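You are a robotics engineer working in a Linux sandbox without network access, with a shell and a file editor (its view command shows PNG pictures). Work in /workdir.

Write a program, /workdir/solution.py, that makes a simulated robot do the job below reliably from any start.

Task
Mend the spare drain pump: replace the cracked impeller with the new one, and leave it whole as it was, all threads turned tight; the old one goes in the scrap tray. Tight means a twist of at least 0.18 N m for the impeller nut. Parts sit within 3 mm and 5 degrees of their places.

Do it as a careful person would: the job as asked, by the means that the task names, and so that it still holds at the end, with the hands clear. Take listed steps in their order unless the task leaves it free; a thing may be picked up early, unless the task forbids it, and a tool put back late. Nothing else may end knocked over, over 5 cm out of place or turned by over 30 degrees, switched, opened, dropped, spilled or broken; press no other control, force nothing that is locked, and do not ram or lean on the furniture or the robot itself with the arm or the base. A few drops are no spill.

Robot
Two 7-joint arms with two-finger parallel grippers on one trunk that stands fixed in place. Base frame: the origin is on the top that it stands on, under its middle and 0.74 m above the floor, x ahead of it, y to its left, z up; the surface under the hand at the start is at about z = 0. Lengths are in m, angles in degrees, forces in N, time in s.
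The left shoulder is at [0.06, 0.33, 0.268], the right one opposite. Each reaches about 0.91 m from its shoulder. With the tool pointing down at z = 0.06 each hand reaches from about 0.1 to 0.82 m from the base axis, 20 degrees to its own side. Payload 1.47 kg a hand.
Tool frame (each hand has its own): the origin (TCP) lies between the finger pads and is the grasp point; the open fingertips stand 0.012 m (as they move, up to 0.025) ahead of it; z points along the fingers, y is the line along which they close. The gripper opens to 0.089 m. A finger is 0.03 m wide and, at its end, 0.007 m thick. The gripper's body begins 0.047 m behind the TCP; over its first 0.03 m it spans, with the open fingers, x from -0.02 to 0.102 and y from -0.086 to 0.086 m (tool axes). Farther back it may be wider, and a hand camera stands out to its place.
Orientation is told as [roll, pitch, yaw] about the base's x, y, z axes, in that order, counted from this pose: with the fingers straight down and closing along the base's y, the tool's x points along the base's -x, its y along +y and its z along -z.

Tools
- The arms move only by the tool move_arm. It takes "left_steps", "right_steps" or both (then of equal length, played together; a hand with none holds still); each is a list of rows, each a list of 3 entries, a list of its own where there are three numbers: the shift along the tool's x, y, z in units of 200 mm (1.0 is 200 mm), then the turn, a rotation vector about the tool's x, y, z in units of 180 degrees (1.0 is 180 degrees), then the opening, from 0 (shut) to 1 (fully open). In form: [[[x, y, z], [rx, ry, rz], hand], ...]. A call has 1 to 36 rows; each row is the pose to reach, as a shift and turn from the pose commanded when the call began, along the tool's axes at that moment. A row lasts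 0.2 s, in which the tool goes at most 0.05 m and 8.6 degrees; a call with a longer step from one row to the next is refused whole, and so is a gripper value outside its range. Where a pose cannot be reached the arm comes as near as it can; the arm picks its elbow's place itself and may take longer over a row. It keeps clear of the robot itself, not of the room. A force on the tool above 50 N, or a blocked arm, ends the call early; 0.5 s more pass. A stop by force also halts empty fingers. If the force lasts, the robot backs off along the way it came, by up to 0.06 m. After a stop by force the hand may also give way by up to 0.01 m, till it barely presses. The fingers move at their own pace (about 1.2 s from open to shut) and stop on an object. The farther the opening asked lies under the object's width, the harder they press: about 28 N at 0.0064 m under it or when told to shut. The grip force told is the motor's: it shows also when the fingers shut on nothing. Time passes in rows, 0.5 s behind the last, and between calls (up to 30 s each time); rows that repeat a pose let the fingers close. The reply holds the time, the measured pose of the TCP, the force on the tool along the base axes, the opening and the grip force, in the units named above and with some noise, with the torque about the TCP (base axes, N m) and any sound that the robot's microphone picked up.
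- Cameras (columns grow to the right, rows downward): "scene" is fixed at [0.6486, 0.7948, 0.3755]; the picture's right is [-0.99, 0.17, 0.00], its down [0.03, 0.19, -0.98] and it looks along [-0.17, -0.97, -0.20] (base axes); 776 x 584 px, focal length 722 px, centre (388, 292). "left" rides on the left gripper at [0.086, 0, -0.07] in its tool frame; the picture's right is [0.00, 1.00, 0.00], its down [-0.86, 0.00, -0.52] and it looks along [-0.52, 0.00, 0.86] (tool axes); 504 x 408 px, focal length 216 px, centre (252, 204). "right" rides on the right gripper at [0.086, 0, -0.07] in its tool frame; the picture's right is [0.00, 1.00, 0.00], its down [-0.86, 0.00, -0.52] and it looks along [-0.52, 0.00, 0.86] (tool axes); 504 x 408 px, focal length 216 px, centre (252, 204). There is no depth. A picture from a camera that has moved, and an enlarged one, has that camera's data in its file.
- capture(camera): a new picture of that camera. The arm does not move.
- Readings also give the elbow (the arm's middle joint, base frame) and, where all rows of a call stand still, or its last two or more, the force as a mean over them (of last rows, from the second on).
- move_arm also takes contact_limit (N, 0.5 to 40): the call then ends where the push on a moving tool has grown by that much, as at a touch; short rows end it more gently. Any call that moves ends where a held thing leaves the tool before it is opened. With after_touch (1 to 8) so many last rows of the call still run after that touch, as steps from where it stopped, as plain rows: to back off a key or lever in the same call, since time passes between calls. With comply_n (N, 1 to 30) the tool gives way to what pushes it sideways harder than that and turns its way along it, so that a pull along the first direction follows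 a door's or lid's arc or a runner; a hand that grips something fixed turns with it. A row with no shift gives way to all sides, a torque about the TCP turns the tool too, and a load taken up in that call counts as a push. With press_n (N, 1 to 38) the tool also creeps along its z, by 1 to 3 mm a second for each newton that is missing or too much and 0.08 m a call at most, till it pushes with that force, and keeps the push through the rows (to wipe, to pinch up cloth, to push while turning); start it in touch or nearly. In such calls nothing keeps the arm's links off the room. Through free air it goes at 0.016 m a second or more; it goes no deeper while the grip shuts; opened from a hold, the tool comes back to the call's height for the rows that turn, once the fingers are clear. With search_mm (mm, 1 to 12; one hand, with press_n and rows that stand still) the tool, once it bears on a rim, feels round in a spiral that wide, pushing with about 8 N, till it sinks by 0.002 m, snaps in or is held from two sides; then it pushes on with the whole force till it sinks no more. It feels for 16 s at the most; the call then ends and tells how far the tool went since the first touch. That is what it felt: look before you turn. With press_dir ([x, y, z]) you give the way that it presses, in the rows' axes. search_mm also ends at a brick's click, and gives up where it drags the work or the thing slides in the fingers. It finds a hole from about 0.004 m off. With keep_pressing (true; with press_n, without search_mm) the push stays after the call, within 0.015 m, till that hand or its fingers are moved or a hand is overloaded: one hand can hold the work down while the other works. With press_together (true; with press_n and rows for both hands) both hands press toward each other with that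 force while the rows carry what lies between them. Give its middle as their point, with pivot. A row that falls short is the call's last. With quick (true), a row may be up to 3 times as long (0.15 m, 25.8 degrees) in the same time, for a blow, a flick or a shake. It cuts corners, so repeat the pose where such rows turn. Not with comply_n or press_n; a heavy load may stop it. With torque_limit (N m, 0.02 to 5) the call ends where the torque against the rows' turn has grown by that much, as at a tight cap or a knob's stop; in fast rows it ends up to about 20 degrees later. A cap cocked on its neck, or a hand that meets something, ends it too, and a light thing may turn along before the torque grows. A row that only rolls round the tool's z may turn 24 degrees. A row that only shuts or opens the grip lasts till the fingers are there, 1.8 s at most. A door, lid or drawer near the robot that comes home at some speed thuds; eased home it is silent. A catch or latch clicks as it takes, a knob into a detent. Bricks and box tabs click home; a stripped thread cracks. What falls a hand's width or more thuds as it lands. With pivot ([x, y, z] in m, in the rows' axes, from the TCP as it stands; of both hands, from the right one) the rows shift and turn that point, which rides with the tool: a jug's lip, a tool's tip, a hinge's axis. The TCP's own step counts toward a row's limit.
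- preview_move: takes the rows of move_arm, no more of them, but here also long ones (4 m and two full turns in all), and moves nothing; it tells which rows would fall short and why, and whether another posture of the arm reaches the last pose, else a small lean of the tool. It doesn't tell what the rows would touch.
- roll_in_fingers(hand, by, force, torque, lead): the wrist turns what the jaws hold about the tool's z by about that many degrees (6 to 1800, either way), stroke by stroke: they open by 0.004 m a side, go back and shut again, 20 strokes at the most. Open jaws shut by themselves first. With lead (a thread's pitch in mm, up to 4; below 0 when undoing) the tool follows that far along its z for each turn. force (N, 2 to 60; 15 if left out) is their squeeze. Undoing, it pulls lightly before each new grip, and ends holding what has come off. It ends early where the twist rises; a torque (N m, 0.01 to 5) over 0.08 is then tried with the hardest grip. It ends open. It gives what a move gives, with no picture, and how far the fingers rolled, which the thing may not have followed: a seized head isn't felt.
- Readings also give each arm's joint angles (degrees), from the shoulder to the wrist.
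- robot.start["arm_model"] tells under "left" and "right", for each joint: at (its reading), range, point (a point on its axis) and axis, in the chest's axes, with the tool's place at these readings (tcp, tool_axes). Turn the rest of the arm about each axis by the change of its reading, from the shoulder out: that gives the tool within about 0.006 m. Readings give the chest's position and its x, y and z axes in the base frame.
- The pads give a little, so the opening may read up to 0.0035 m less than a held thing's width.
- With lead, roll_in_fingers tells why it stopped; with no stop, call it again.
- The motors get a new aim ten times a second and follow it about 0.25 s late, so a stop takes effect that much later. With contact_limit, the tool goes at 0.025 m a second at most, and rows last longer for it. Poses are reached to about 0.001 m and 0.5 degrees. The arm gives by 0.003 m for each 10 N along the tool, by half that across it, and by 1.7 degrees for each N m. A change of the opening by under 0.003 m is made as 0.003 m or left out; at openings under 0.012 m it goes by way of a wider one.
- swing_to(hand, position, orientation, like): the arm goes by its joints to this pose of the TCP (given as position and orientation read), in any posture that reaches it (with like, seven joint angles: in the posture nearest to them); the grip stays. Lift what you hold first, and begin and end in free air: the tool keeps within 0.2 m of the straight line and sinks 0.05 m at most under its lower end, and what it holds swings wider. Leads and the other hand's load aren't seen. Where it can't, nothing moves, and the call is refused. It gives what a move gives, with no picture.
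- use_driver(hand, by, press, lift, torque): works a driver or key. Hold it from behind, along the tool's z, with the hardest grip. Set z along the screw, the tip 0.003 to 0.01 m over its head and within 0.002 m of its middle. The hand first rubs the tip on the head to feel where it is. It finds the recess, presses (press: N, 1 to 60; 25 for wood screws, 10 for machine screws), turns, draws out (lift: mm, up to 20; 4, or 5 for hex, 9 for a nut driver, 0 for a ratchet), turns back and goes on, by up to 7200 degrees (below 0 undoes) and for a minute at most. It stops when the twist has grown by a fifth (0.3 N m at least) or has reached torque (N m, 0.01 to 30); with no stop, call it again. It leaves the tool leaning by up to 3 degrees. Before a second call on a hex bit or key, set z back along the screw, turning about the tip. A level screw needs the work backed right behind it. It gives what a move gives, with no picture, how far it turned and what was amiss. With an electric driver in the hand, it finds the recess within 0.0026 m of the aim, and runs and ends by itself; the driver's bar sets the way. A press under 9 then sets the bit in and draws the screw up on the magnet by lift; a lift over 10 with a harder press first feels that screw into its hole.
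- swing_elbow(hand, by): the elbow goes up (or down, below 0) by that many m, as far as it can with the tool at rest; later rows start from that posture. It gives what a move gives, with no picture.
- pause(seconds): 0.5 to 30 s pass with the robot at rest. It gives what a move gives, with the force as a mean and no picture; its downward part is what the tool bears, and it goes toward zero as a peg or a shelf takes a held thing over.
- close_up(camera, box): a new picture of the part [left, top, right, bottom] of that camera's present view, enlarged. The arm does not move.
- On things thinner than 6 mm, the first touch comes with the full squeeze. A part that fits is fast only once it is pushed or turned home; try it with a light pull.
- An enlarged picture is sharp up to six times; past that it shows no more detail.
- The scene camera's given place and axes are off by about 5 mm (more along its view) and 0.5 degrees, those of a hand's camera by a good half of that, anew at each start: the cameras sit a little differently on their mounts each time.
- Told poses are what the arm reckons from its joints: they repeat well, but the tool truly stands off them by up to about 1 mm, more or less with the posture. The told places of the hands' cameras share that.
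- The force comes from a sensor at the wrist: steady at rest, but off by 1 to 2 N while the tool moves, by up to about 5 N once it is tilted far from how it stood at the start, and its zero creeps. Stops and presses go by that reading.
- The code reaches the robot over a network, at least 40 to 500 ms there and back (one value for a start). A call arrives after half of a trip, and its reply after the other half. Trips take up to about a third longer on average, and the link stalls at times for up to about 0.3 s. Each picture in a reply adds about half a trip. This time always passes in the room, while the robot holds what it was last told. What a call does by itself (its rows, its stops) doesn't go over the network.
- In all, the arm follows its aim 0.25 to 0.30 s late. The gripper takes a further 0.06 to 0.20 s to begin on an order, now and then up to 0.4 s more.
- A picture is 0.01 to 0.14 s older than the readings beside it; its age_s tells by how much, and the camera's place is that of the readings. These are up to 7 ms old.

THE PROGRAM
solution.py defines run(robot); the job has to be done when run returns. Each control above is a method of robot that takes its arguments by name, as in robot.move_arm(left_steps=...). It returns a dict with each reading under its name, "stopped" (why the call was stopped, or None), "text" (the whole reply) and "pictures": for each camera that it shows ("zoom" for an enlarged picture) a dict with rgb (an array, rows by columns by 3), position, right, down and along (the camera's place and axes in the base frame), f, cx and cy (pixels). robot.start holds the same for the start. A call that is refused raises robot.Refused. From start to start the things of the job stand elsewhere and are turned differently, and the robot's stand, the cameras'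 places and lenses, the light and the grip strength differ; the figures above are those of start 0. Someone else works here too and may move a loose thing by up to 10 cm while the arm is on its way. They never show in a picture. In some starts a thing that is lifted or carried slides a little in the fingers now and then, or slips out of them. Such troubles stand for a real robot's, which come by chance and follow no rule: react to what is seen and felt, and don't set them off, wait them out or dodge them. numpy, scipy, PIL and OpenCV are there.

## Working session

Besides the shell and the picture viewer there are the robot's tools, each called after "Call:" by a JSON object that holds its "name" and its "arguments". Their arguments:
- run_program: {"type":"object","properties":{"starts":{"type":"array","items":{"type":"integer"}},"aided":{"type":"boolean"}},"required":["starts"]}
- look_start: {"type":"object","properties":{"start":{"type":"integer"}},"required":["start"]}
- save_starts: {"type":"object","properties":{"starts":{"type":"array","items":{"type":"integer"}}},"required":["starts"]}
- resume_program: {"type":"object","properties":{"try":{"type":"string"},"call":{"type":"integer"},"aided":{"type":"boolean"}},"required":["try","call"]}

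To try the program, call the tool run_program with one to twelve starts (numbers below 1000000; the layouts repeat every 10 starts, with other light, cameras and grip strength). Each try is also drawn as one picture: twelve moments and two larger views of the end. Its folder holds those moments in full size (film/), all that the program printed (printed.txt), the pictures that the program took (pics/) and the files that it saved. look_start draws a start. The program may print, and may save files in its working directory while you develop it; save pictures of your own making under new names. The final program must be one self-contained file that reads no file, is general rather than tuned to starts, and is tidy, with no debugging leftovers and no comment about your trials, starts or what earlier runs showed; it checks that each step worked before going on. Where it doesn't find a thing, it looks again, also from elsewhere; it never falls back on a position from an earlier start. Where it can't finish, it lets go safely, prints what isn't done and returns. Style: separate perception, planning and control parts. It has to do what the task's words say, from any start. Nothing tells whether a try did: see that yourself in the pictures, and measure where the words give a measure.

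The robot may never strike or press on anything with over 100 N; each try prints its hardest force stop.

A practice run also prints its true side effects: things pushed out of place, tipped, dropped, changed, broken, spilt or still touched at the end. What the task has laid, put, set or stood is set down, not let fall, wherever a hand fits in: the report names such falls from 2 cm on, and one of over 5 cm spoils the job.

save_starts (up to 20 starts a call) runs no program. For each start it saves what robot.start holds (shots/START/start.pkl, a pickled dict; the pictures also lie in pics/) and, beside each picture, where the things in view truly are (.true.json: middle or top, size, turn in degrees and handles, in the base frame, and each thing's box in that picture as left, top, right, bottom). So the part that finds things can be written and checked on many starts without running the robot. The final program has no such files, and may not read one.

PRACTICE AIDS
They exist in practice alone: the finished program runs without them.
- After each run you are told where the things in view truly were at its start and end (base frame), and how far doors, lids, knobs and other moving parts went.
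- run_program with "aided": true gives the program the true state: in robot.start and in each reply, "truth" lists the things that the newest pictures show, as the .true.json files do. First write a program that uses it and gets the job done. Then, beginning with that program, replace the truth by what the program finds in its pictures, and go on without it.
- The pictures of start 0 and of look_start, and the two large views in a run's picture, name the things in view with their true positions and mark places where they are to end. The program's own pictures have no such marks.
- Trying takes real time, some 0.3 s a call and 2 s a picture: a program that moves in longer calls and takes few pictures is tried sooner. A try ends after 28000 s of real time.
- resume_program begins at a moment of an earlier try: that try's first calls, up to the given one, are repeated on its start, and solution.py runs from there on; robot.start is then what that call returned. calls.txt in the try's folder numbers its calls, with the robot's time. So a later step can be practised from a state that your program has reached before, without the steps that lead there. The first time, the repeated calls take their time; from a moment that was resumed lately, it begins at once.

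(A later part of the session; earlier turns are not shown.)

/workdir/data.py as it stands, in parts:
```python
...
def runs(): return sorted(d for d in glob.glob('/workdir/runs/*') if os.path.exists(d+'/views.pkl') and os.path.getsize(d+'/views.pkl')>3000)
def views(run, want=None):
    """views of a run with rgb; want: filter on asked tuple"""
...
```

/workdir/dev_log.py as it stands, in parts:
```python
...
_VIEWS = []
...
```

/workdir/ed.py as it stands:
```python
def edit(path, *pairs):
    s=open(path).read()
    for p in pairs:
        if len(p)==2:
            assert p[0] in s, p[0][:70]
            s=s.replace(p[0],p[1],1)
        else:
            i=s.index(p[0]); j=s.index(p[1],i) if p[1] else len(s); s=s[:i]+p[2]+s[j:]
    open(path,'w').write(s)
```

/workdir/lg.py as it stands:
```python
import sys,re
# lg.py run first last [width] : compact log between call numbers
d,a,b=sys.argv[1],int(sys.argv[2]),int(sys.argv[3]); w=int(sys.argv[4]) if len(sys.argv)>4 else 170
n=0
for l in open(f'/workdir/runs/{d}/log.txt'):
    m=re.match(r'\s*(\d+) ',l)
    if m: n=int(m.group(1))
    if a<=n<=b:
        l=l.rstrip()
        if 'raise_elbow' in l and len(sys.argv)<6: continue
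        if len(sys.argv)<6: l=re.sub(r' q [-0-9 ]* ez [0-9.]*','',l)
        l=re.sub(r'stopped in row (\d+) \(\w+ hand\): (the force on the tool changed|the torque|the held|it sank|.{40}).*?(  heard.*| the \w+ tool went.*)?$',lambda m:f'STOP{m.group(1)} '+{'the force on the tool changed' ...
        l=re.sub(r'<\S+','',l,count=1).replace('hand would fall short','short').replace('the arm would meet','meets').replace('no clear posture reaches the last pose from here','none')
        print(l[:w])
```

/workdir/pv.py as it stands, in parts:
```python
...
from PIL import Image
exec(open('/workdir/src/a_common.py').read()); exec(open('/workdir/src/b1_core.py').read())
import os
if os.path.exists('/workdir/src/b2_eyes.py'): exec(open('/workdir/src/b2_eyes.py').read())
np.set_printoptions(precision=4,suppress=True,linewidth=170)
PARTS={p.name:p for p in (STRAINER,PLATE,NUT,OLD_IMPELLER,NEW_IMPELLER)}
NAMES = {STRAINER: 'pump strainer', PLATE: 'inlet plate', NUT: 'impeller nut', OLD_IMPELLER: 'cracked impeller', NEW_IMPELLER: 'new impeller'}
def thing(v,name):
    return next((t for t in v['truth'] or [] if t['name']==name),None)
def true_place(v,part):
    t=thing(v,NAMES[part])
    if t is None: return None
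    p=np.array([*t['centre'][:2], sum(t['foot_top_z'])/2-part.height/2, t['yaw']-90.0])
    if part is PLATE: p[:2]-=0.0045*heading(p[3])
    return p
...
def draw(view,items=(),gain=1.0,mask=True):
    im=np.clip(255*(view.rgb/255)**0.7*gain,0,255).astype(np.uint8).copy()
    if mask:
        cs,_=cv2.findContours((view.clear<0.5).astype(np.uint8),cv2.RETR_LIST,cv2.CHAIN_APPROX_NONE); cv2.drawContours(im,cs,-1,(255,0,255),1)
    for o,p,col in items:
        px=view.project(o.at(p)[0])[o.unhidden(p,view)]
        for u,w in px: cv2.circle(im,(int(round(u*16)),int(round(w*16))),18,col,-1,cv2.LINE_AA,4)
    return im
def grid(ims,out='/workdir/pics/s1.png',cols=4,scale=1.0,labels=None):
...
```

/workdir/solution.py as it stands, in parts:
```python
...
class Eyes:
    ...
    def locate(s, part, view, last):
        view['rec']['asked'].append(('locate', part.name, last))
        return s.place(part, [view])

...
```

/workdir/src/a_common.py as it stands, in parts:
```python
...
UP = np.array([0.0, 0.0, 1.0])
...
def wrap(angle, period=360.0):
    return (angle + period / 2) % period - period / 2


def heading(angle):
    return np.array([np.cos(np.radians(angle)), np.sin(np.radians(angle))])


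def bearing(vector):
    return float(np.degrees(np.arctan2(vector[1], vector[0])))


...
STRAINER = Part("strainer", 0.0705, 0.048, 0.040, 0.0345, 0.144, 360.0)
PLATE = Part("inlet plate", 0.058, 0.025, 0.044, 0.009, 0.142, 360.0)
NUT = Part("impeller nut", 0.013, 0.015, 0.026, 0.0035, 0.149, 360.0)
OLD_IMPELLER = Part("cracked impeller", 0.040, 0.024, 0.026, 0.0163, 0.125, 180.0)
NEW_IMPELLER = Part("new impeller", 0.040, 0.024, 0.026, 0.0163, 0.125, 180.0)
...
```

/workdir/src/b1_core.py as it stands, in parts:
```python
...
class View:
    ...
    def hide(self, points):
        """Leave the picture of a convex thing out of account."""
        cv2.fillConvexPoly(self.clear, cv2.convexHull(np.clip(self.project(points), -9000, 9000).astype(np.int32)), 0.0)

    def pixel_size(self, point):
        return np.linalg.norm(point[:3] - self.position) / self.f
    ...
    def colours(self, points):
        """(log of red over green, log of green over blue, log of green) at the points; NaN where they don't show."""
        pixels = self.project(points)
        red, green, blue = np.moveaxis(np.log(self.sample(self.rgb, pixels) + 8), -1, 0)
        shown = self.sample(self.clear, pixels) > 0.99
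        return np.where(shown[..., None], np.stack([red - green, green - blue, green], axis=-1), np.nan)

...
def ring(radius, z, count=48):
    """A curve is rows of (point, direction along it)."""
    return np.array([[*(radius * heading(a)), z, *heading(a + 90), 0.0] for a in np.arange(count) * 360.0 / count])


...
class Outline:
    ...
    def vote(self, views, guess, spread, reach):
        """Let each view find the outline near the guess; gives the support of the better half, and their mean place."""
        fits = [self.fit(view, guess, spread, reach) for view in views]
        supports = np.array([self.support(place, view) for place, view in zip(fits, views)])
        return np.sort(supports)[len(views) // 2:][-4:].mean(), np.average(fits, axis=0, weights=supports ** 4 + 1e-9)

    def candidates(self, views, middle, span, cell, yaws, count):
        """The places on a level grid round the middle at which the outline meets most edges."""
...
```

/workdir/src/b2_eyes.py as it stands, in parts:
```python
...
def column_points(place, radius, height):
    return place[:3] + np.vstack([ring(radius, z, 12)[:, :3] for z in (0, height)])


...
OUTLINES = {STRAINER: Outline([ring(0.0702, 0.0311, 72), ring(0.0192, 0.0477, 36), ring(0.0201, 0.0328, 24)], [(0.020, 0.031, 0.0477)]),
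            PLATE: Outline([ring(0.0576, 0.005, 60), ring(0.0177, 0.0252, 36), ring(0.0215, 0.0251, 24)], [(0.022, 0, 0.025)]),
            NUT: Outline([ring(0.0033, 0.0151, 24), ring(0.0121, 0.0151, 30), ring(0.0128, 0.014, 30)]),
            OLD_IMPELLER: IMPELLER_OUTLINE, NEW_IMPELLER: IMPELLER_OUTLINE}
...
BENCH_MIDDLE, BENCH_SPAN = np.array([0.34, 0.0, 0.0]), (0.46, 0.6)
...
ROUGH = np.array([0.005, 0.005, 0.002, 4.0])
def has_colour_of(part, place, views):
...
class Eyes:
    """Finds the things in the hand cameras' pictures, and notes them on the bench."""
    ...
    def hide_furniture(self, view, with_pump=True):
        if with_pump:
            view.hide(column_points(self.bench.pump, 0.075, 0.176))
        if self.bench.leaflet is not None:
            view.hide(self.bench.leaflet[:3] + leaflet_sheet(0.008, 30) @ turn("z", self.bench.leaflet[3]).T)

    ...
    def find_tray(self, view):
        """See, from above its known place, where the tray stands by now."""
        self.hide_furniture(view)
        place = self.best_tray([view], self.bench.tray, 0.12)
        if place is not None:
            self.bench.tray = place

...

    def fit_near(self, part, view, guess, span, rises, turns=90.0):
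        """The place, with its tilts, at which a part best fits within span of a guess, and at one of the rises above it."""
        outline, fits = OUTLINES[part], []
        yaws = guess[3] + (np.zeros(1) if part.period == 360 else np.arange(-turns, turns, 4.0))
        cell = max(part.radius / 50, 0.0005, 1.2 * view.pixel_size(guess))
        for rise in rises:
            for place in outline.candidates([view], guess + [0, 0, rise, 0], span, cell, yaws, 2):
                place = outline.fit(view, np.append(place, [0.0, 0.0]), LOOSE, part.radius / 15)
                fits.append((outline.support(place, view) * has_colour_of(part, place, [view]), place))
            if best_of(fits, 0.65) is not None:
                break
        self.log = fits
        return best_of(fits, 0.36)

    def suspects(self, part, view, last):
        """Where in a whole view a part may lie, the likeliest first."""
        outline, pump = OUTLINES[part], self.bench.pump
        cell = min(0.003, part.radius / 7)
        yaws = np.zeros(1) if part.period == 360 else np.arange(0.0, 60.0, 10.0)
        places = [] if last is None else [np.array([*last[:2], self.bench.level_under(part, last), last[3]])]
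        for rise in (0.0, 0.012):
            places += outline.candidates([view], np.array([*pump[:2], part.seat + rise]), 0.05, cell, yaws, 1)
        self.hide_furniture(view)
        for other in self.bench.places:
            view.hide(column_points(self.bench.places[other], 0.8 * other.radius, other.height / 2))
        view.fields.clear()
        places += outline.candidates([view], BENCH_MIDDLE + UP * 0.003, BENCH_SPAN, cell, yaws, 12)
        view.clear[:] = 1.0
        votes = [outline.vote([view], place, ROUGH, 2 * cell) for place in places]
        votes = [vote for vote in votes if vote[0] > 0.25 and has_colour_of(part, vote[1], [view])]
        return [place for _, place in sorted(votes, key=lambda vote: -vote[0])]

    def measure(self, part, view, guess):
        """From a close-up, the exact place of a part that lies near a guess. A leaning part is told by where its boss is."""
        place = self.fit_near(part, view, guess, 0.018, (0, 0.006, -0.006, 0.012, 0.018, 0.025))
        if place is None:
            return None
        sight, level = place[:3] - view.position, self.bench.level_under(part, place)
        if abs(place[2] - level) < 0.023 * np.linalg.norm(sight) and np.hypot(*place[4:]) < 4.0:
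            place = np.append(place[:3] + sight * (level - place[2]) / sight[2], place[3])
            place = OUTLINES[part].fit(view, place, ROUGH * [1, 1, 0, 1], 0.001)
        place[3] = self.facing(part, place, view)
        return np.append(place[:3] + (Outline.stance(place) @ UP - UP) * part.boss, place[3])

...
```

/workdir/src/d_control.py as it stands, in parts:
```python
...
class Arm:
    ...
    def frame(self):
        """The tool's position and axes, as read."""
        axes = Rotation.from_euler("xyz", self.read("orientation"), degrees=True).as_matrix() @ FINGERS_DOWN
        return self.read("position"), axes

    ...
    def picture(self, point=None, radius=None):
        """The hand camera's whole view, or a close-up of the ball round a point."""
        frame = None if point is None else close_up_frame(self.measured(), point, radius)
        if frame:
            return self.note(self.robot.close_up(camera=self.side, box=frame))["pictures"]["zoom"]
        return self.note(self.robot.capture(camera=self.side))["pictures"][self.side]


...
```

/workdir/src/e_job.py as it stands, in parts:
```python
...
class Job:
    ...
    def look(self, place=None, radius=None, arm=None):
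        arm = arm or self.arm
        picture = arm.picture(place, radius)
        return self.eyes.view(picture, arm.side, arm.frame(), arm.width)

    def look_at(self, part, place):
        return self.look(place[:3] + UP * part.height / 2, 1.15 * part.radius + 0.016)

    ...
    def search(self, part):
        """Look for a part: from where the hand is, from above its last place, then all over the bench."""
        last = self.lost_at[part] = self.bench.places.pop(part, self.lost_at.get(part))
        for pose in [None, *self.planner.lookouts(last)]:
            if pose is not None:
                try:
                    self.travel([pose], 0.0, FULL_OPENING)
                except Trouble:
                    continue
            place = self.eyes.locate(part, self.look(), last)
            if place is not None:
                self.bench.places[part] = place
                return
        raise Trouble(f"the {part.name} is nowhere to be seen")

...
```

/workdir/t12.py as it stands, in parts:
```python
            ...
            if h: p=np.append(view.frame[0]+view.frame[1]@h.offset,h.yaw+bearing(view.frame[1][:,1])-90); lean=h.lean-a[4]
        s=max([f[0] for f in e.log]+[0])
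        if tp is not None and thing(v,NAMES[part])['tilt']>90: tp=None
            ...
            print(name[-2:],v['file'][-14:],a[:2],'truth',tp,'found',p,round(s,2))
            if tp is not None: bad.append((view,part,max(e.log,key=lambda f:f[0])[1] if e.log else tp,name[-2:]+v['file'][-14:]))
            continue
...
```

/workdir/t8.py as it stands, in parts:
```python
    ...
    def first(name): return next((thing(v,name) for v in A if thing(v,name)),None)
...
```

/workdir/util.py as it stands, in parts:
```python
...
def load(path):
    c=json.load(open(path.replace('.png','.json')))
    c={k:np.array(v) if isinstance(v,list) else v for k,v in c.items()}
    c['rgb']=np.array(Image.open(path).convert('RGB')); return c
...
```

```bash
cd /workdir && cat > e1.py <<'E'
from ed import edit
edit('src/b1_core.py',('''.astype(np.int32)), 0.0)
''','''.astype(np.int32)), 0.0)
        self.fields.clear()
'''))
edit('src/b2_eyes.py',
('    def suspects(self','    def measure(self','''    def suspects(self, part, view):
        """Where in a whole view a part may lie, in the pump or round it; the likeliest first."""
        outline, cell = OUTLINES[part], min(0.003, part.radius / 7)
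        yaws = np.zeros(1) if part.period == 360 else np.arange(0.0, 60.0, 10.0)

        def votes(middle, span, count):
            found = [outline.vote([view], place, ROUGH, 2 * cell) for place in outline.candidates([view], middle, span, cell, yaws, count)]
            return [(support, place) for support, place in found if support > 0.25 and has_colour_of(part, place, [view])]

        found = [vote for rise in (0.0, 0.012) for vote in votes(self.bench.pump[:3] + UP * (part.seat + rise), 0.05, 1)]
        self.hide_furniture(view)
        for other, place in self.bench.places.items():
            view.hide(column_points(place, other.radius, other.height / 2))
        found += votes(BENCH_MIDDLE + UP * 0.003, BENCH_SPAN, 12)
        return [place for _, place in sorted(found, key=lambda vote: -vote[0])]

'''))
E
python3 e1.py; cat > t15.py <<'E'
from pv import *
import time,sys,pickle
ST=pickle.load(open('states.pkl','rb')); M=pickle.load(open('mounts.pkl','rb')); rows={}; bad=[]
for r in data.runs()[4:][int(sys.argv[1])::2]:
    name=os.path.basename(r)
    if name not in ST: continue
    V=data.views(r,lambda a:a[0] in ('tray','locate')); b,mounts=ST[name][-1]
    for v in V:
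        a=v['asked'][0]
        if a[0]=='survey': continue
        e=Eyes(pickle.loads(b)); e.mounts=mounts
        if a[0]=='tray':
            t=thing(v,'scrap tray inside'); old=e.bench.tray.copy(); e.bench.tray=old+[0.05,-0.05,0,0]; e.find_tray(e.view(v,v['side'],v['frame'],v['opening']))
            print(name[-2:],'tray',np.round((e.bench.tray[:2]-t['top'][:2])*1000),round(wrap(e.bench.tray[3]-t['yaw']+90,180)),end=' | ')
        for part in ([PARTS[a[1]]] if a[0]=='locate' else [STRAINER,PLATE,NUT,NEW_IMPELLER]):
            e.bench.places={p:true_place(v,p) for p in NAMES if p is not part and true_place(v,p) is not None}
            view=e.view(v,v['side'],v['frame'],v['opening']); tp=true_place(v,part); t0=time.time()
            S=e.suspects(part,view); d=[np.linalg.norm(s[:3]-tp[:3]) for s in S] if tp is not None else []
            rank=next((k for k,x in enumerate(d) if x<0.015),None)
            vis=tp is not None and np.isfinite(view.colours(tp[:3]+ring(part.radius,part.height/2,12)[:,:3])[:,0]).mean()
            print(part.name[:6],f'{rank}/{len(S)}',f'v{vis:.1f}',f'{time.time()-t0:.1f}s',end=' | ')
            if rank is None and vis>0.6: bad.append((view,part,tp,name[-2:]+v['file'][-14:]+part.name))
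        print(flush=True)
if bad: grid([draw(v,[(OUTLINES[pt],p,(0,255,0))]) for v,pt,p,_ in bad[:12]],out=f'pics/s{sys.argv[1]}.png',cols=4,scale=1,labels=[b[3] for b in bad[:12]])
E
export OMP_NUM_THREADS=1; (timeout 560 python3 t15.py 0 > o10.txt 2>&1 &  timeout 560 python3 t15.py 1 > o12.txt 2>&1; wait); cat o10.txt o12.txt
```

```text
t2 tray [2. 0.] -1 | strain 0/6 v0.8 0.3s | inlet  None/7 v0.0 0.3s | impell 0/3 v1.0 0.4s | new im 0/3 v0.6 0.5s | 
t4 tray [ 0. -0.] 0 | strain 0/4 v0.8 0.3s | inlet  2/8 v0.5 0.3s | impell None/1 v0.0 0.4s | new im 0/11 v1.0 0.5s | 
t6 tray [-0. -0.] 0 | strain 0/7 v1.0 0.3s | inlet  0/7 v1.0 0.3s | impell 0/3 v1.0 0.5s | new im 0/10 v1.0 0.5s | 
t8 tray [ 1. -1.] 1 | strain 0/9 v0.6 0.3s | inlet  0/10 v0.5 0.3s | impell None/2 v0.3 0.4s | new im 0/5 v1.0 0.5s | 
10 tray [-2. -1.] -2 | strain None/3 v0.0 0.3s | inlet  None/1 v0.1 0.3s | impell 0/2 v1.0 0.4s | new im 0/10 v1.0 0.5s | 
cracke 0/4 v1.0 0.5s | 
22 tray [14. -7.] -4 | strain None/8 v0.3 0.3s | inlet  None/6 v0.0 0.3s | impell 0/2 v1.0 0.4s | new im 0/10 v0.5 0.5s | 
cracke 0/3 v1.0 0.5s | 
25 tray [-2.  1.] 2 | strain None/6 v0.4 0.3s | inlet  None/8 v0.0 0.3s | impell 0/3 v1.0 0.4s | new im 0/10 v1.0 0.5s | 
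cracke 0/7 v1.0 0.5s | 
inlet  0/11 v0.0 0.3s | 
impell 0/2 v1.0 0.4s | 
27 tray [0. 1.] 0 | strain 0/8 v0.4 0.3s | inlet  None/9 v0.0 0.3s | impell 0/1 v1.0 0.3s | new im 0/8 v0.7 0.5s | 
cracke 0/5 v1.0 0.5s | 
29 tray [0. 2.] 0 | strain None/3 v0.0 0.3s | inlet  None/3 v0.0 0.3s | impell None/6 v0.0 0.4s | new im 0/11 v1.0 0.5s | 
cracke 0/3 v1.0 0.5s | 
31 tray [ 0. -1.] 0 | strain 0/9 v0.5 0.3s | inlet  None/8 v0.0 0.3s | impell 0/2 v1.0 0.4s | new im 0/11 v0.8 0.5s | 
cracke 0/6 v1.0 0.5s | 
33 tray [ 2. -0.] -1 | strain None/6 v0.5 0.3s | inlet  0/9 v1.0 0.3s | impell None/0 v0.0 0.4s | new im 0/11 v1.0 0.5s | 
cracke 0/3 v1.0 0.5s | 
t1 tray [ 0. -1.] 2 | strain 0/5 v1.0 0.3s | inlet  None/1 v0.0 0.3s | impell 0/3 v1.0 0.4s | new im 0/8 v0.6 0.5s | 
t3 tray [ 2. -0.] 2 | strain 0/5 v0.8 0.3s | inlet  0/7 v1.0 0.3s | impell None/2 v0.0 0.4s | new im 0/8 v1.0 0.5s | 
t7 tray [0. 1.] 0 | strain 0/2 v0.7 0.3s | inlet  None/6 v0.3 0.3s | impell None/2 v0.0 0.4s | new im 0/9 v0.7 0.5s | 
t9 tray [ 0. -1.] 0 | strain None/1 v0.0 0.3s | inlet  None/2 v0.0 0.3s | impell None/3 v0.0 0.3s | new im 0/7 v1.0 0.5s | 
strain 0/6 v0.8 0.3s | 
11 tray [ 0. -1.] 0 | strain None/7 v0.4 0.3s | inlet  None/8 v0.5 0.3s | impell 0/2 v1.0 0.4s | new im 0/7 v0.8 0.5s | 
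cracke 0/7 v1.0 0.5s | 
24 tray [-2. -0.] 0 | strain 0/6 v0.3 0.3s | inlet  None/4 v0.0 0.3s | impell None/2 v0.0 0.4s | new im 0/9 v1.0 0.5s | 
cracke 0/6 v1.0 0.5s | 
26 tray [12. -8.] -4 | strain 0/7 v0.4 0.3s | inlet  None/7 v0.4 0.3s | impell 0/2 v1.0 0.4s | new im 0/6 v1.0 0.5s | 
cracke 0/5 v1.0 0.5s | 
28 tray [-2. -1.] 1 | strain 0/11 v0.5 0.3s | inlet  0/6 v0.6 0.3s | impell None/0 v0.0 0.4s | new im 0/10 v1.0 0.5s | 
cracke 0/6 v1.0 0.5s | 
30 tray [-2.  1.] -2 | strain None/4 v0.0 0.3s | inlet  None/3 v0.1 0.3s | impell 0/1 v0.8 0.4s | new im 0/9 v1.0 0.5s | 
cracke 0/3 v1.0 0.5s | 
32 tray [-1.  0.] -1 | strain None/9 v0.4 0.3s | inlet  None/9 v0.0 0.3s | impell 0/2 v1.0 0.4s | new im 0/6 v0.6 0.5s | 
cracke 0/7 v1.0 0.5s | 
34 tray [-5.  2.] 0 | strain 0/7 v0.3 0.3s | inlet  None/6 v0.0 0.3s | impell None/0 v0.0 0.4s | new im 0/6 v1.0 0.5s | 
cracke 0/7 v1.0 0.5s | 
strain 0/8 v1.0 0.3s | 
```

```bash
cd /workdir && cat > e1.py <<'E'
from ed import edit
edit('src/e_job.py',
('''            place = self.eyes.locate(part, self.look(), last)
            if place is not None:
                self.bench.places[part] = place
                return
''','''            for guess in self.eyes.suspects(part, self.look())[:3]:
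                place = self.eyes.measure(part, self.look_at(part, guess), guess)
                if place is not None:
                    self.bench.places[part] = place
                    return
'''))
edit('src/b2_eyes.py',
('def fit_near(self, part, view, guess, span, rises, turns=90.0):','def fit_near(self, part, view, guess, span, rises, turns=90.0, least=0.38):'),
('        self.log = fits\n        return best_of(fits, 0.36)','        return best_of(fits, least)'),
('0.012, 0.018, 0.025))','0.012, 0.018, 0.025), least=0.5)'),
)
E
python3 e1.py
cat > dev_eyes.py <<'E'

NAMES = {STRAINER: 'pump strainer', PLATE: 'inlet plate', NUT: 'impeller nut', OLD_IMPELLER: 'cracked impeller', NEW_IMPELLER: 'new impeller'}
_Eyes, _best_of, _SUP = Eyes, best_of, [0]


def best_of(votes, least):
    _SUP[0] = round(max([v[0] for v in votes] + [0]), 2)
    return _best_of(votes, least)


def _true(part, view):
    t = next((t for t in view.rec.get('truth') or [] if t['name'] == NAMES[part]), None)
    if t is None: return None
    p = np.array([*t['centre'][:2], sum(t['foot_top_z']) / 2 - part.height / 2, t['yaw'] - 90.0, t['tilt']])
    if part is PLATE: p[:2] -= 0.0045 * heading(p[3])
    return p


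def _cmp(part, view, p):
    t = _true(part, view)
    if t is None or p is None: return f'true {t}'
    return f'err {np.round((p[:3] - t[:3]) * 1000, 1)} {wrap(p[3] - t[3], part.period):.1f} tilt {t[4]}'


class Eyes(_Eyes):
    def view(s, picture, side, frame, opening):
        v = super().view(picture, side, frame, opening)
        v.rec = {k: x for k, x in picture.items() if k != 'rgb'}
        v.rec.update(side=side, frame=frame, opening=opening, asked=[], mount=s.mounts[side].copy()); _VIEWS.append(v.rec)
        return v

    def survey(s, views):
        for v in views: v.rec['asked'].append(('survey',))
        ok = super().survey(views); b = s.bench
        print('      bench', ok, b.pump, b.tray, b.leaflet, b.places.get(NEW_IMPELLER))
        return ok

    def find_tray(s, view):
        view.rec['asked'].append(('tray',)); super().find_tray(view); print('      tray', s.bench.tray, _SUP)

    def sight_pump(s, part, views):
        for v in views: v.rec['asked'].append(('sight', part.name))
        super().sight_pump(part, views)
        print('      sight', s.bench.pump, s.mounts[views[0].side], _cmp(part, views[0], s.bench.places[part]))

    def suspects(s, part, view):
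        view.rec['asked'].append(('locate', part.name, None)); view.rec['bench'] = _pickle.dumps({k: v for k, v in vars(s.bench).items() if k not in ('room', 'places')})
        r = super().suspects(part, view); print('      suspects', part.name, *r[:3], 'true', _true(part, view)); return r

    def measure(s, part, view, guess):
        view.rec['asked'].append(('measure', part.name, guess.copy()))
        p = super().measure(part, view, guess); print('      measure', part.name, p, _SUP, _cmp(part, view, p)); return p

    def in_hand(s, hold, view):
        view.rec['asked'].append(('in_hand', hold.part.name, hold.offset, hold.yaw, hold.lean))
        h = super().in_hand(hold, view)
        p = h and np.append(view.frame[0] + view.frame[1] @ h.offset, h.yaw + bearing(view.frame[1][:, 1]) - 90)
        print('      hold', *([h.offset, round(h.yaw, 1), round(h.lean, 1), 'change', h.offset - hold.offset, round(h.yaw - hold.yaw, 1)] if h else [None]), _SUP, _cmp(hold.part, view, p))
        return h
E
cat > build.sh <<'E'
#!/bin/bash
# build.sh log|final [extra dev file]
cd /workdir
S="src/a_common.py src/b1_core.py src/b2_eyes.py src/c_planning.py src/d_control.py src/e_job.py"
case $1 in
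log) cat $S dev_log.py dev_eyes.py $2 > solution.py;;
final) cat $S > solution.py;;
esac
python3 -m pyflakes solution.py 2>/dev/null; python3 -c "import solution"; wc -l solution.py
E
./build.sh log; sed -i 's/s=max(\[f\[0\] for f in e.log\]+\[0\])/s=1/; s/max(e.log,key=lambda f:f\[0\])\[1\] if e.log else tp/tp/' t12.py
```

```text
1684 solution.py
```

Call:
{"name": "run_program", "arguments": {"starts": [35,40], "aided": true}}

```text
start 35: the program ran to its end; ended at 454 s after 241 calls; force stops 0; side effects: none; picture: runs/024_start35/film.png
truly, at the start (base frame, m): new impeller middle [0.0, -0.17, 0.012], turned 152.0 degrees; inlet plate middle [0.126, 0.08, 0.155], turned -90.0 degrees; pump strainer middle [0.13, 0.08, 0.168], turned -90.0 degrees; scrap tray inside top [0.192, -0.151, 0.004], turned -102.0 degrees; drain pump leaflet middle [0.424, -0.006, 0.133], turned -83.0 degrees
truly, at the end (base frame, m): new impeller middle [0.13, 0.08, 0.137], turned 90.0 degrees; inlet plate middle [0.126, 0.079, 0.155], turned -89.0 degrees; impeller nut middle [0.13, 0.08, 0.157], turned 34.0 degrees; pump strainer middle [0.13, 0.08, 0.168], turned -93.0 degrees; cracked impeller middle [0.192, -0.153, 0.016], turned -61.0 degrees; drain pump leaflet middle [0.424, -0.006, 0.133], turned -83.0 degrees
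fit_impeller 137 Trouble: the fingers missed the new impeller.
withdraw 241 The pump is mended.

start 40: the program ran to its end; ended at 404 s after 217 calls; force stops 0; side effects: none; picture: runs/024_start40/film.png
truly, at the start (base frame, m): new impeller middle [0.531, 0.046, 0.012], turned -113.0 degrees; inlet plate middle [0.424, -0.13, 0.155], turned 90.0 degrees; pump strainer middle [0.42, -0.13, 0.168], turned 90.0 degrees; scrap tray inside top [0.374, 0.104, 0.004], turned 99.0 degrees; drain pump leaflet middle [0.177, 0.009, 0.133], turned 90.0 degrees; scrap tray middle [0.374, 0.104, 0.014], turned 99.0 degrees
truly, at the end (base frame, m): new impeller middle [0.42, -0.131, 0.137], turned -90.0 degrees; inlet plate middle [0.425, -0.13, 0.155], turned 91.0 degrees; pump strainer middle [0.42, -0.13, 0.168], turned 93.0 degrees; cracked impeller middle [0.376, 0.105, 0.016], turned 115.0 degrees; scrap tray inside top [0.374, 0.104, 0.004], turned 99.0 degrees; drain pump leaflet middle [0.177, 0.009, 0.133], turned 90.0 degrees; small green t-shirt middle [0.374, 0.634, 0.002], its own corners (two of the hem, then the upper outer ends) [[0.624, 0.497, 0.002], [0.584, 0.828, 0.002], [0.229, 0.871, 0.003], [0.291, 0.37, 0.003]], the middle of its top edge [0.173, 0.609, 0.002], 100% lying open
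withdraw 217 The pump is mended.
```

```bash
cd /workdir && python3 lg.py 024_start35 122 241 190 | grep -v "^ *[0-9]* [0-9.]* . \(regrip\|travel\|run_down\)" | cut -c1-200 | head -90; grep -h "err " runs/024_start40/log.txt | sed 's/\[.*\] \[/[/' | cut -c1-150
```

```text
      hold [ 0.0004 -0.      0.0402] 73.2 0.0 change [-0.     -0.      0.0001] -6.9 [np.float64(0.59)] err [ 0.9 -0.   0.6] -0.6 tilt 0.0
126 225.4 l set_down 1 p 0.1915 -0.1523 0.0621 o 0.1 -0.1 135.2 F 0.2 -0.2 -0.6 Tz 0.01 w 0.0267 |
127 227.5 l lower 8 contact=4 p 0.1928 -0.1528 0.0451 o 0.1 -0.1 135.2 F 0.1 -0.3 0.1 Tz 0.0 w 0.0267 | STOP7 touch
128 229.2 l release 3 p 0.1923 -0.1521 0.1049 o 0.1 0.0 135.2 F 0.2 0.1 0.2 Tz 0.01 w 0.0475 |
      suspects cracked impeller [ 0.1925 -0.1524  0.003  28.9925] [ 0.1744 -0.152   0.0025 11.7286] [ 0.1803 -0.1645  0.0032 39.1341] true [   0.192   -0.153    0.004 -151.       0.   ]
      measure cracked impeller [ 0.193  -0.1529  0.004  28.8998] [np.float64(0.69)] err [1.  0.1 0. ] -0.1 tilt 0.0
=== fit_impeller call 130 t 229.2
      measure new impeller [ 0.0004 -0.1698  0.     61.5936] [np.float64(0.83)] err [0.4 0.2 0. ] -0.4 tilt 0.0
134 237.7 l grip 3 p -0.0001 -0.1695 0.0643 o 0.1 0.2 43.3 F 0.1 -0.2 -0.2 Tz 0.0 w 0.0475 |
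135 239.8 l grip 7 contact=5 p 0.0016 -0.1697 0.0404 o 0.1 0.2 43.4 F 0.0 0.0 0.1 Tz 0.0 w 0.0475 |
136 241.4 l grip 1 p 0.0009 -0.1703 0.0404 o 0.1 0.2 43.4 F 0.1 -0.1 -0.1 Tz 0.01 w 0.0 |
137 243.5 l grip 3 p 0.0006 -0.1693 0.1012 o -0.3 -0.4 43.4 F -0.1 -0.3 -0.2 Tz 0.0 w 0.0481 |
Trouble: the fingers missed the new impeller.
      measure new impeller None [np.float64(0.21)] true [ 0.074 -0.167  0.    61.     0.   ]
      suspects new impeller [ 0.0728 -0.1687  0.0019 50.8663] [ 0.1892 -0.0349  0.0032 29.9743] [ 0.2181 -0.033   0.0024  8.8117] true [ 0.074 -0.167  0.    61.     0.   ]
      measure new impeller [ 0.0743 -0.1679 -0.     60.594 ] [np.float64(0.71)] err [ 0.3 -0.9 -0. ] -0.4 tilt 0.0
      measure new impeller [ 0.0747 -0.1675 -0.     60.6417] [np.float64(0.74)] err [ 0.7 -0.5 -0. ] -0.4 tilt 0.0
146 256.9 l grip 3 p 0.0741 -0.1678 0.0649 o 0.0 -0.3 172.0 F -0.1 -0.1 0.3 Tz 0.01 w 0.0483 |
147 258.9 l grip 7 contact=5 p 0.0749 -0.1676 0.041 o 0.3 0.2 171.5 F -0.1 -0.5 0.2 Tz 0.0 w 0.0483 |
148 260.4 l grip 1 p 0.0751 -0.1676 0.041 o 0.3 0.2 171.5 F -0.1 -0.3 0.4 Tz 0.0 w 0.0273 |
149 261.9 l lift 4 p 0.0751 -0.1678 0.0569 o 0.0 -0.2 171.5 F 0.1 0.1 -0.3 Tz -0.01 w 0.0273 |
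150 262.9 l lift 1 p 0.0745 -0.1675 0.0809 o -0.1 0.0 171.7 F -0.3 -0.4 -0.3 Tz 0.0 w 0.0273 |
      hold [-0.     -0.      0.0401] -111.5 0.0 change [-0.     -0.     -0.0007] -0.5 [np.float64(0.67)] err [ 1.5 -0.4  1.3] -0.8 tilt 0.0
      hold [-0.0002  0.      0.0401] -110.9 0.0 change [-0.0002  0.      0.    ] 0.6 [np.float64(0.66)] err [ 0.7 -1.2  0.4] 0.2 tilt 0.0
155 267.9 l bring 1 p 0.1297 0.0804 0.2079 o -0.1 -0.1 110.5 F -0.1 -0.5 -0.3 Tz 0.01 w 0.0273 |
156 274.5 l lower 31 contact=4 p 0.1298 0.0797 0.1658 o -0.1 -0.1 110.6 F 0.0 -0.3 0.6 Tz -0.01 w 0.0273 | STOP30 touch
157 276.0 l fit 4 press_n=8 p 0.1301 0.0791 0.1659 o -0.1 0.1 110.6 F 1.0 1.4 8.0 Tz -0.01 w 0.0273 |
158 276.9 l relax 1 p 0.1301 0.0793 0.1659 o 0.0 0.2 110.6 F -0.4 -1.4 3.5 Tz 0.02 w 0.0273 |
159 278.5 l release 3 p 0.1306 0.0806 0.2237 o 0.2 -0.2 110.6 F -0.2 -0.2 -0.1 Tz -0.01 w 0.0481 |
      measure new impeller [  0.1301   0.0799   0.125  179.9832] [np.float64(0.77)] err [ 0.1 -0.1  0. ] -0.0 tilt 0.0
=== fit_nut call 160 t 278.5
      measure impeller nut [  0.2539  -0.0003   0.     254.3499] [np.float64(0.93)] err [-0.1 -0.3  0. ] -1.7 tilt 0.0
164 286.3 l grip 3 p 0.2534 0.0001 0.0516 o -0.2 -0.1 -179.5 F -0.2 0.1 0.0 Tz -0.01 w 0.0481 |
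165 288.2 l grip 6 contact=5 p 0.2543 -0.0002 0.0273 o -0.2 -0.1 -179.4 F 0.0 -0.1 -0.1 Tz 0.0 w 0.0481 |
166 289.9 l grip 1 p 0.2538 0.0002 0.0275 o 0.1 0.1 -179.4 F 0.1 -0.2 0.0 Tz -0.01 w 0.0251 |
167 291.5 l lift 5 p 0.254 -0.0004 0.0443 o 0.1 0.2 -179.4 F -0.1 0.3 -0.3 Tz -0.01 w 0.0251 |
168 292.4 l lift 1 p 0.2543 -0.0003 0.0679 o 0.1 0.1 -179.4 F 0.0 -0.2 -0.3 Tz -0.01 w 0.0251 |
      hold [0.0004 0.     0.0256] 73.8 0.0 change [ 0.0004  0.     -0.0024] -0.0 [np.float64(0.85)] err [0.7 0.7 1.3] -1.6 tilt 0.0
      hold [0.0001 0.     0.0264] 73.8 0.0 change [-0.0002  0.      0.0008] -0.0 [np.float64(0.83)] err [0.9 0.4 0.8] -1.6 tilt 0.0
174 298.2 l bring 1 p 0.1303 0.08 0.1933 o 0.1 0.0 -134.3 F -0.4 -0.2 -0.1 Tz 0.0 w 0.0251 |
175 300.6 l lower 11 contact=4 p 0.1303 0.0804 0.1826 o 0.1 0.0 -134.3 F 0.3 0.5 -0.1 Tz 0.0 w 0.0251 | STOP9 touch
176 308.1 l start_nut 34 torque_=0.2 p 0.1298 0.0801 0.1819 o 0.1 0.1 -14.5 F -0.9 0.8 3.6 Tz 0.04 w 0.0251 |
177 309.0 l is_nut_held_down 1 p 0.1298 0.0802 0.1819 o 0.0 0.1 -14.7 F 0.8 -3.9 -5.9 Tz 0.03 w 0.0251 |
188 350.4 l tighten_nut 3 p 0.1296 0.0804 0.1771 o 0.0 0.1 -17.7 F -2.4 1.2 2.3 Tz 0.02 w 0.0251 |
189 351.7 l tighten_nut 3 p 0.1296 0.0803 0.1771 o 0.2 0.2 -20.6 F -1.6 1.4 1.2 Tz 0.03 w 0.0251 |
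194 369.4 l tighten_nut 3 p 0.1298 0.0802 0.177 o -0.1 0.0 -17.9 F -3.3 3.7 5.1 Tz 0.04 w 0.0257 |
195 370.7 l tighten_nut 3 p 0.1298 0.0802 0.177 o 0.0 0.2 -20.9 F -2.9 3.8 4.9 Tz 0.04 w 0.0257 |
198 380.1 l tighten_nut 3 p 0.1308 0.0801 0.1769 o -0.1 0.1 -12.4 F 0.2 -0.3 -0.2 Tz 0.32 w 0.0251 |
199 382.0 l release 3 p 0.1305 0.0805 0.2371 o -0.2 0.1 -13.0 F -0.4 -0.4 0.2 Tz 0.01 w 0.0483 |
      measure impeller nut [  0.1306   0.08     0.149  179.6342] [np.float64(0.85)] err [ 0.6 -0.   0. ] -124.4 tilt 0.0
=== fit_plate call 200 t 382.0
      measure inlet plate [  0.5094   0.3455  -0.     290.8277] [np.float64(0.86)] err [-0.   0.3 -0. ] -0.2 tilt 0.0
204 392.8 l grip 3 p 0.5088 0.3469 0.0564 o -0.1 -0.2 162.2 F 0.0 -0.2 0.1 Tz 0.02 w 0.0664 |
205 394.7 l grip 6 contact=5 p 0.5087 0.3466 0.0328 o 0.1 0.3 162.2 F -0.1 0.1 0.0 Tz 0.01 w 0.0664 |
206 396.9 l grip 1 p 0.5088 0.3464 0.033 o 0.1 0.4 162.2 F -0.2 0.2 0.0 Tz 0.01 w 0.0432 |
207 398.4 l lift 4 p 0.5089 0.3459 0.0481 o -0.1 -0.1 161.7 F -0.1 0.4 -1.2 Tz 0.0 w 0.0432 |
208 399.3 l lift 1 p 0.5086 0.345 0.072 o -0.1 -0.1 161.7 F 0.3 0.3 -1.3 Tz -0.01 w 0.0432 |
      hold [ 0.0006 -0.      0.032 ] 129.2 0.0 change [ 0.0006 -0.     -0.0002] 0.2 [np.float64(0.68)] err [-0.3 -0.3  1. ] -0.1 tilt 0.0
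      hold [0.0003 0.     0.0328] 128.4 0.0 change [-0.0002  0.      0.0009] -0.8 [np.float64(0.71)] err [-0.3 -0.4  0.6] -1.1 tilt 1.0
213 406.7 l bring 1 p 0.1308 0.0807 0.1997 o -0.1 -0.1 51.2 F -0.1 0.5 -0.9 Tz 0.01 w 0.0432 |
214 411.4 l lower 20 contact=4 p 0.1307 0.0803 0.175 o 0.1 0.3 51.2 F -0.3 0.2 0.1 Tz 0.01 w 0.0432 | STOP20 touch
215 412.9 l fit 4 press_n=8 p 0.1308 0.0796 0.1747 o 0.0 0.4 51.0 F -0.9 -0.7 5.4 Tz -0.06 w 0.0432 |
216 413.7 l relax 1 p 0.1305 0.0799 0.1747 o 0.1 0.1 51.4 F 0.1 1.4 2.6 Tz -0.09 w 0.0432 |
217 416.2 l release 3 p 0.1309 0.0806 0.2333 o -0.2 -0.2 51.4 F -0.3 0.1 0.0 Tz 0.01 w 0.0664 |
      measure inlet plate [  0.1302   0.0798   0.142  178.3823] [np.float64(0.85)] err [-0.3  0.7  0. ] -2.6 tilt 0.0
=== fit_strainer call 218 t 416.2
      measure strainer [  0.3306   0.3293   0.     256.4005] [np.float64(0.79)] err [0.6 0.3 0. ] 2.4 tilt 0.0
223 426.4 l grip 3 p 0.3301 0.3301 0.0817 o -0.2 0.1 -179.8 F -0.8 -0.2 0.0 Tz 0.01 w 0.0624 |
224 428.3 l grip 6 contact=5 p 0.3302 0.3301 0.0582 o -0.2 0.1 -179.8 F -0.3 0.0 -0.2 Tz 0.02 w 0.0624 |
225 429.7 l grip 1 p 0.3301 0.3301 0.0583 o -0.2 0.1 -179.8 F -0.2 0.2 0.1 Tz 0.01 w 0.0392 |
226 431.2 l lift 4 p 0.3305 0.3291 0.0746 o 0.0 0.0 180.0 F -0.1 0.5 -1.4 Tz 0.01 w 0.0392 |
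227 432.1 l lift 1 p 0.3301 0.3298 0.0983 o 0.0 0.0 180.0 F -0.3 0.5 -1.1 Tz 0.01 w 0.0392 |
      hold [0.0006 0.     0.0579] 76.4 0.0 change [ 0.0006  0.     -0.0002] 0.0 [np.float64(0.8)] err [ 0.7 -0.2  0.9] 2.4 tilt 0.0
      hold [0.0001 0.     0.0586] 76.4 0.0 change [-0.0005  0.      0.0007] 0.0 [np.float64(0.66)] err [ 0.9 -0.5  0.2] 2.5 tilt 0.0
232 437.5 l bring 1 p 0.1299 0.0803 0.2346 o -0.1 0.0 103.2 F 0.0 0.0 -1.0 Tz 0.01 w 0.0392 |
233 443.0 l lower 25 contact=4 p 0.1301 0.0799 0.2034 o -0.1 0.0 103.2 F -0.1 0.2 0.3 Tz 0.02 w 0.0392 | STOP25 touch
234 445.1 l fit_strainer 7 press_n=22 p 0.1301 0.0797 0.2031 o -0.2 0.2 103.2 F -3.0 7.9 20.3 Tz 0.01 w 0.0392 |
235 447.1 l fit_strainer 7 press_n=30 p 0.13 0.0804 0.202 o 0.0 0.4 103.0 F -2.1 10.8 27.9 Tz -0.06 w 0.0392 |  heard: snap
236 448.0 l relax 1 p 0.13 0.0803 0.202 o 0.1 0.1 103.0 F 0.9 -3.1 8.6 Tz -0.23 w 0.0392 |
237 448.9 l relax 1 p 0.1301 0.0803 0.202 o 0.1 0.1 103.0 F 1.2 -3.1 8.4 Tz -0.21 w 0.0392 |
238 449.8 l relax 1 p 0.1301 0.0803 0.202 o 0.1 0.1 103.0 F 1.2 -3.2 8.7 Tz -0.22 w 0.0392 |
239 451.8 l release 3 p 0.1305 0.0841 0.2568 o 0.3 -0.2 103.5 F -0.3 -0.2 -0.2 Tz 0.01 w 0.0624 |
      measure strainer [  0.1303   0.0801   0.144  178.187 ] [np.float64(0.78)] err [0.3 0.1 0. ] 1.2 tilt 0.0
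=== withdraw call 240 t 451.8
241 454.4 l withdraw 5 p 0.1308 0.0809 0.3959 o 0.2 -0.7 103.4 F -0.1 0.2 -0.4 Tz 0.0 w 0.0888 |
The pump is mended.
      sight [-0.0011 -0.0004 -0.0007 -0.0021 -0.0019 -0.0014] err [ 0.2 -0.3  0. ] -0.1 tilt 0.0
      measure strainer [np.float64(0.8)] err [ 0.1 -0.1  0. ] -1.6 tilt 0.0
      hold [ 0.0003 -0.      0.0574] 509.4 0.0 change [ 0.0003 -0.     -0.0007] 0.0 [np.float64(0.8)] err [-0.1 -0.5  0.7] -1.4 tilt 0.0
      hold [ 0.0003 -0.      0.0572] 509.4 0.0 change [-0.0001  0.     -0.0002] -0.0 [np.float64(0.78)] err [ 0.9 -0.7  1.1] -1.0 tilt 0.0
      sight [-0.0009 -0.0008 -0.0004 -0.001  -0.0015 -0.0009] err [ 0.5 -0.3  0. ] 0.1 tilt 0.0
      measure inlet plate [np.float64(0.83)] err [-0.  -0.3  0. ] -1.4 tilt 0.0
      hold [-0.0002  0.      0.0314] 510.4 0.0 change [-0.0002  0.     -0.0008] 0.7 [np.float64(0.76)] err [-0.  -0.6  0.7] -0.7 tilt 0.0
      hold [ 0.0001 -0.      0.0307] 510.6 0.0 change [ 0.0003 -0.     -0.0007] 0.2 [np.float64(0.77)] err [ 0.4 -1.   0.8] -0.1 tilt 0.0
      measure impeller nut [np.float64(0.88)] err [-0.4 -0.4  0. ] -0.1 tilt 0.0
      hold [-0.0001  0.      0.0269] 511.0 0.0 change [-0.0001  0.     -0.0012] -0.0 [np.float64(0.88)] err [-0.1  0.   0.9] 15.7 tilt 0.0
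      hold [-0.0003  0.      0.0273] 511.0 0.0 change [-0.0001  0.      0.0004] -0.0 [np.float64(0.82)] err [ 0.2 -0.2  0.7] 15.4 tilt 0.0
      measure cracked impeller [np.float64(0.78)] err [ 0.1 -0.   0. ] -0.1 tilt 0.0
      hold [0.0004 0.     0.0401] 510.7 0.0 change [ 0.0004  0.     -0.0008] -0.2 [np.float64(0.68)] err [0.  0.5 1. ] -0.5 tilt 0.0
      hold [ 0.0005 -0.      0.041 ] 510.6 0.0 change [ 0.0002 -0.      0.0009] -0.0 [np.float64(0.67)] err [0.7 0.8 0.8] -0.5 tilt 0.0
      measure cracked impeller [np.float64(0.74)] err [-0.3 -0.1  0. ] -0.1 tilt 0.0
      measure new impeller [np.float64(0.82)] err [0.6 0.3 0. ] -0.4 tilt 0.0
      hold [0.0003 0.     0.0398] 117.9 0.0 change [ 0.0003  0.     -0.001 ] -0.2 [np.float64(0.69)] err [-0.3  0.4  0.8] -0.6 tilt 0.0
      hold [ 0.0005 -0.      0.04  ] 117.8 0.0 change [ 0.0002 -0.      0.0002] -0.1 [np.float64(0.67)] err [0.2 0.7 1.1] -0.9 tilt 0.0
      measure new impeller [np.float64(0.82)] err [-0.1  0.8  0. ] -0.3 tilt 0.0
      measure impeller nut [np.float64(0.86)] err [-0.8  0.1  0. ] 15.4 tilt 0.0
      hold [-0.      0.      0.0268] 511.0 0.0 change [-0.      0.     -0.0012] 0.0 [np.float64(0.88)] err [-0.6 -0.4  0.7] 16.1 tilt 0.0
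      hold [ 0.0002 -0.      0.027 ] 511.0 0.0 change [ 0.0002 -0.      0.0002] 0.0 [np.float64(0.87)] err [ 0.5 -0.3  1. ] 16.1 tilt 0.0
      measure impeller nut [np.float64(0.84)] err [-0.2  0.2  0. ] -105.9 tilt 0.0
      measure inlet plate [np.float64(0.83)] err [-0. -1.  0.] -0.0 tilt 0.0
      hold [ 0.0007 -0.      0.0302] 509.8 0.0 change [ 0.0007 -0.     -0.0019] -0.8 [np.float64(0.78)] err [-0.8 -0.3  1. ] -1.0 tilt 0.0
      hold [0.0005 0.     0.0304] 509.8 0.0 change [-0.0002  0.      0.0001] 0.0 [np.float64(0.72)] err [ 0.6 -0.6  0.7] -0.9 tilt 0.0
      measure inlet plate [np.float64(0.8)] err [-0.5 -0.1  0. ] -1.2 tilt 0.0
      measure strainer [np.float64(0.79)] err [-0.1 -0.5  0. ] -2.5 tilt 0.0
      hold [0.0004 0.     0.0573] 507.9 0.0 change [ 0.0004  0.     -0.0008] -0.0 [np.float64(0.77)] err [0.8 0.2 0.3] -2.5 tilt 0.0
      hold [ 0.0001 -0.      0.0575] 507.9 0.0 change [-0.0002 -0.      0.0002] 0.0 [np.float64(0.8)] err [ 1.4 -0.7  0.4] -3.0 tilt 0.0
      measure strainer [np.float64(0.8)] err [0.3 0.  0. ] -2.9 tilt 0.0
```

View /workdir/runs/024_start35/film.png

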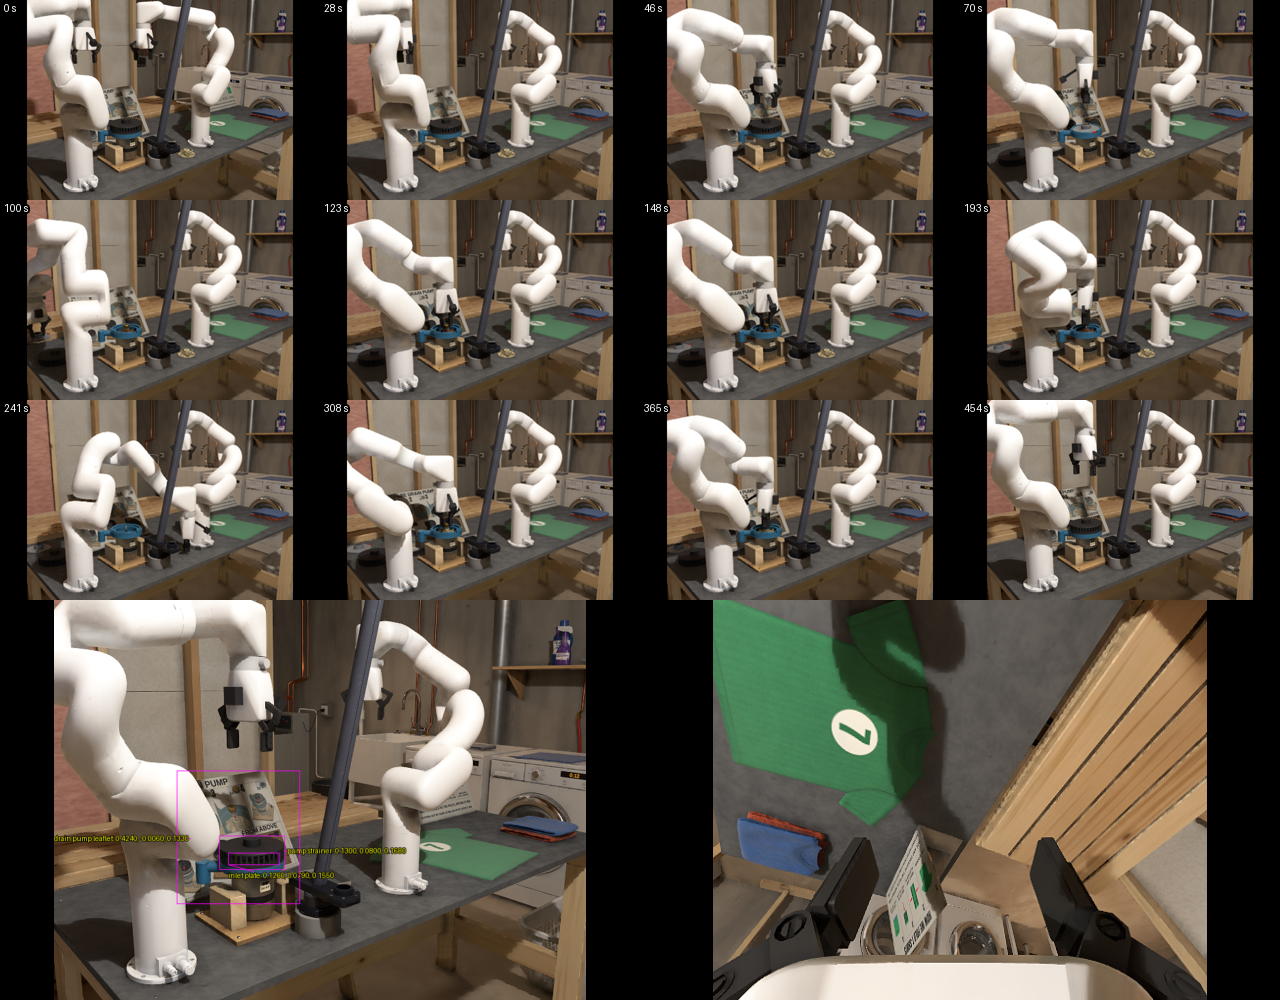

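```bash
cd /workdir && for r in $(grep -l "left the tool" runs/*/log.txt); do echo $r; grep -B4 "left the tool" $r | grep -v "^    " | sed 's/ q [-0-9 ]* ez [0-9.]*//; s/F .* Tz/Tz/' | cut -c1-210 | tail -3; done
```

```text
runs/022_start11/log.txt
 38 45.8 l lift<take<remove 5 p 0.1299 0.0802 0.2176 o 0.3 -0.1 106.0 Tz 0.01 w 0.0391 |  heard: pop
 39 46.7 l lift<take<remove 1 p 0.13 0.0799 0.2422 o 0.2 -0.2 105.5 Tz 0.0 w 0.0391 | 
 42 50.5 l travel<set_down<set_aside 13 p 0.2347 0.1524 0.2422 o 0.2 0.0 132.5 Tz 0.0 w 0.0 | stopped in row 7 (left hand): the held thing left the tool; the commanded pose is now the measured one
runs/023_start27/log.txt
117 232.5 l lift<take<remove 4 p 0.1297 0.0801 0.2077 o 0.1 0.0 -134.3 Tz 0.0 w 0.0252 | 
118 233.5 l lift<take<remove 1 p 0.1303 0.0805 0.2317 o 0.1 0.0 -134.4 Tz 0.0 w 0.0252 | 
121 238.4 l travel<set_down<set_aside 16 p 0.3094 0.1372 0.231 o 0.4 -0.3 -166.1 Tz 0.0 w 0.0 | stopped in row 8 (left hand): the held thing left the tool; the commanded pose is now the measured one heard: thud
runs/023_start34/log.txt
211 410.5 l grip<take<bring 1 p 0.3399 0.1198 0.0579 o 0.0 0.0 143.0 Tz -0.05 w 0.0389 | 
212 412.0 l lift<take<bring 4 p 0.3407 0.1203 0.0744 o 0.0 0.1 143.1 Tz -0.03 w 0.0384 | 
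213 412.6 l lift<take<bring 1 p 0.3394 0.12 0.0803 o 0.0 0.1 143.1 Tz -0.03 w 0.0 | stopped in row 1 (left hand): the held thing left the tool; the commanded pose is now the measured one
```

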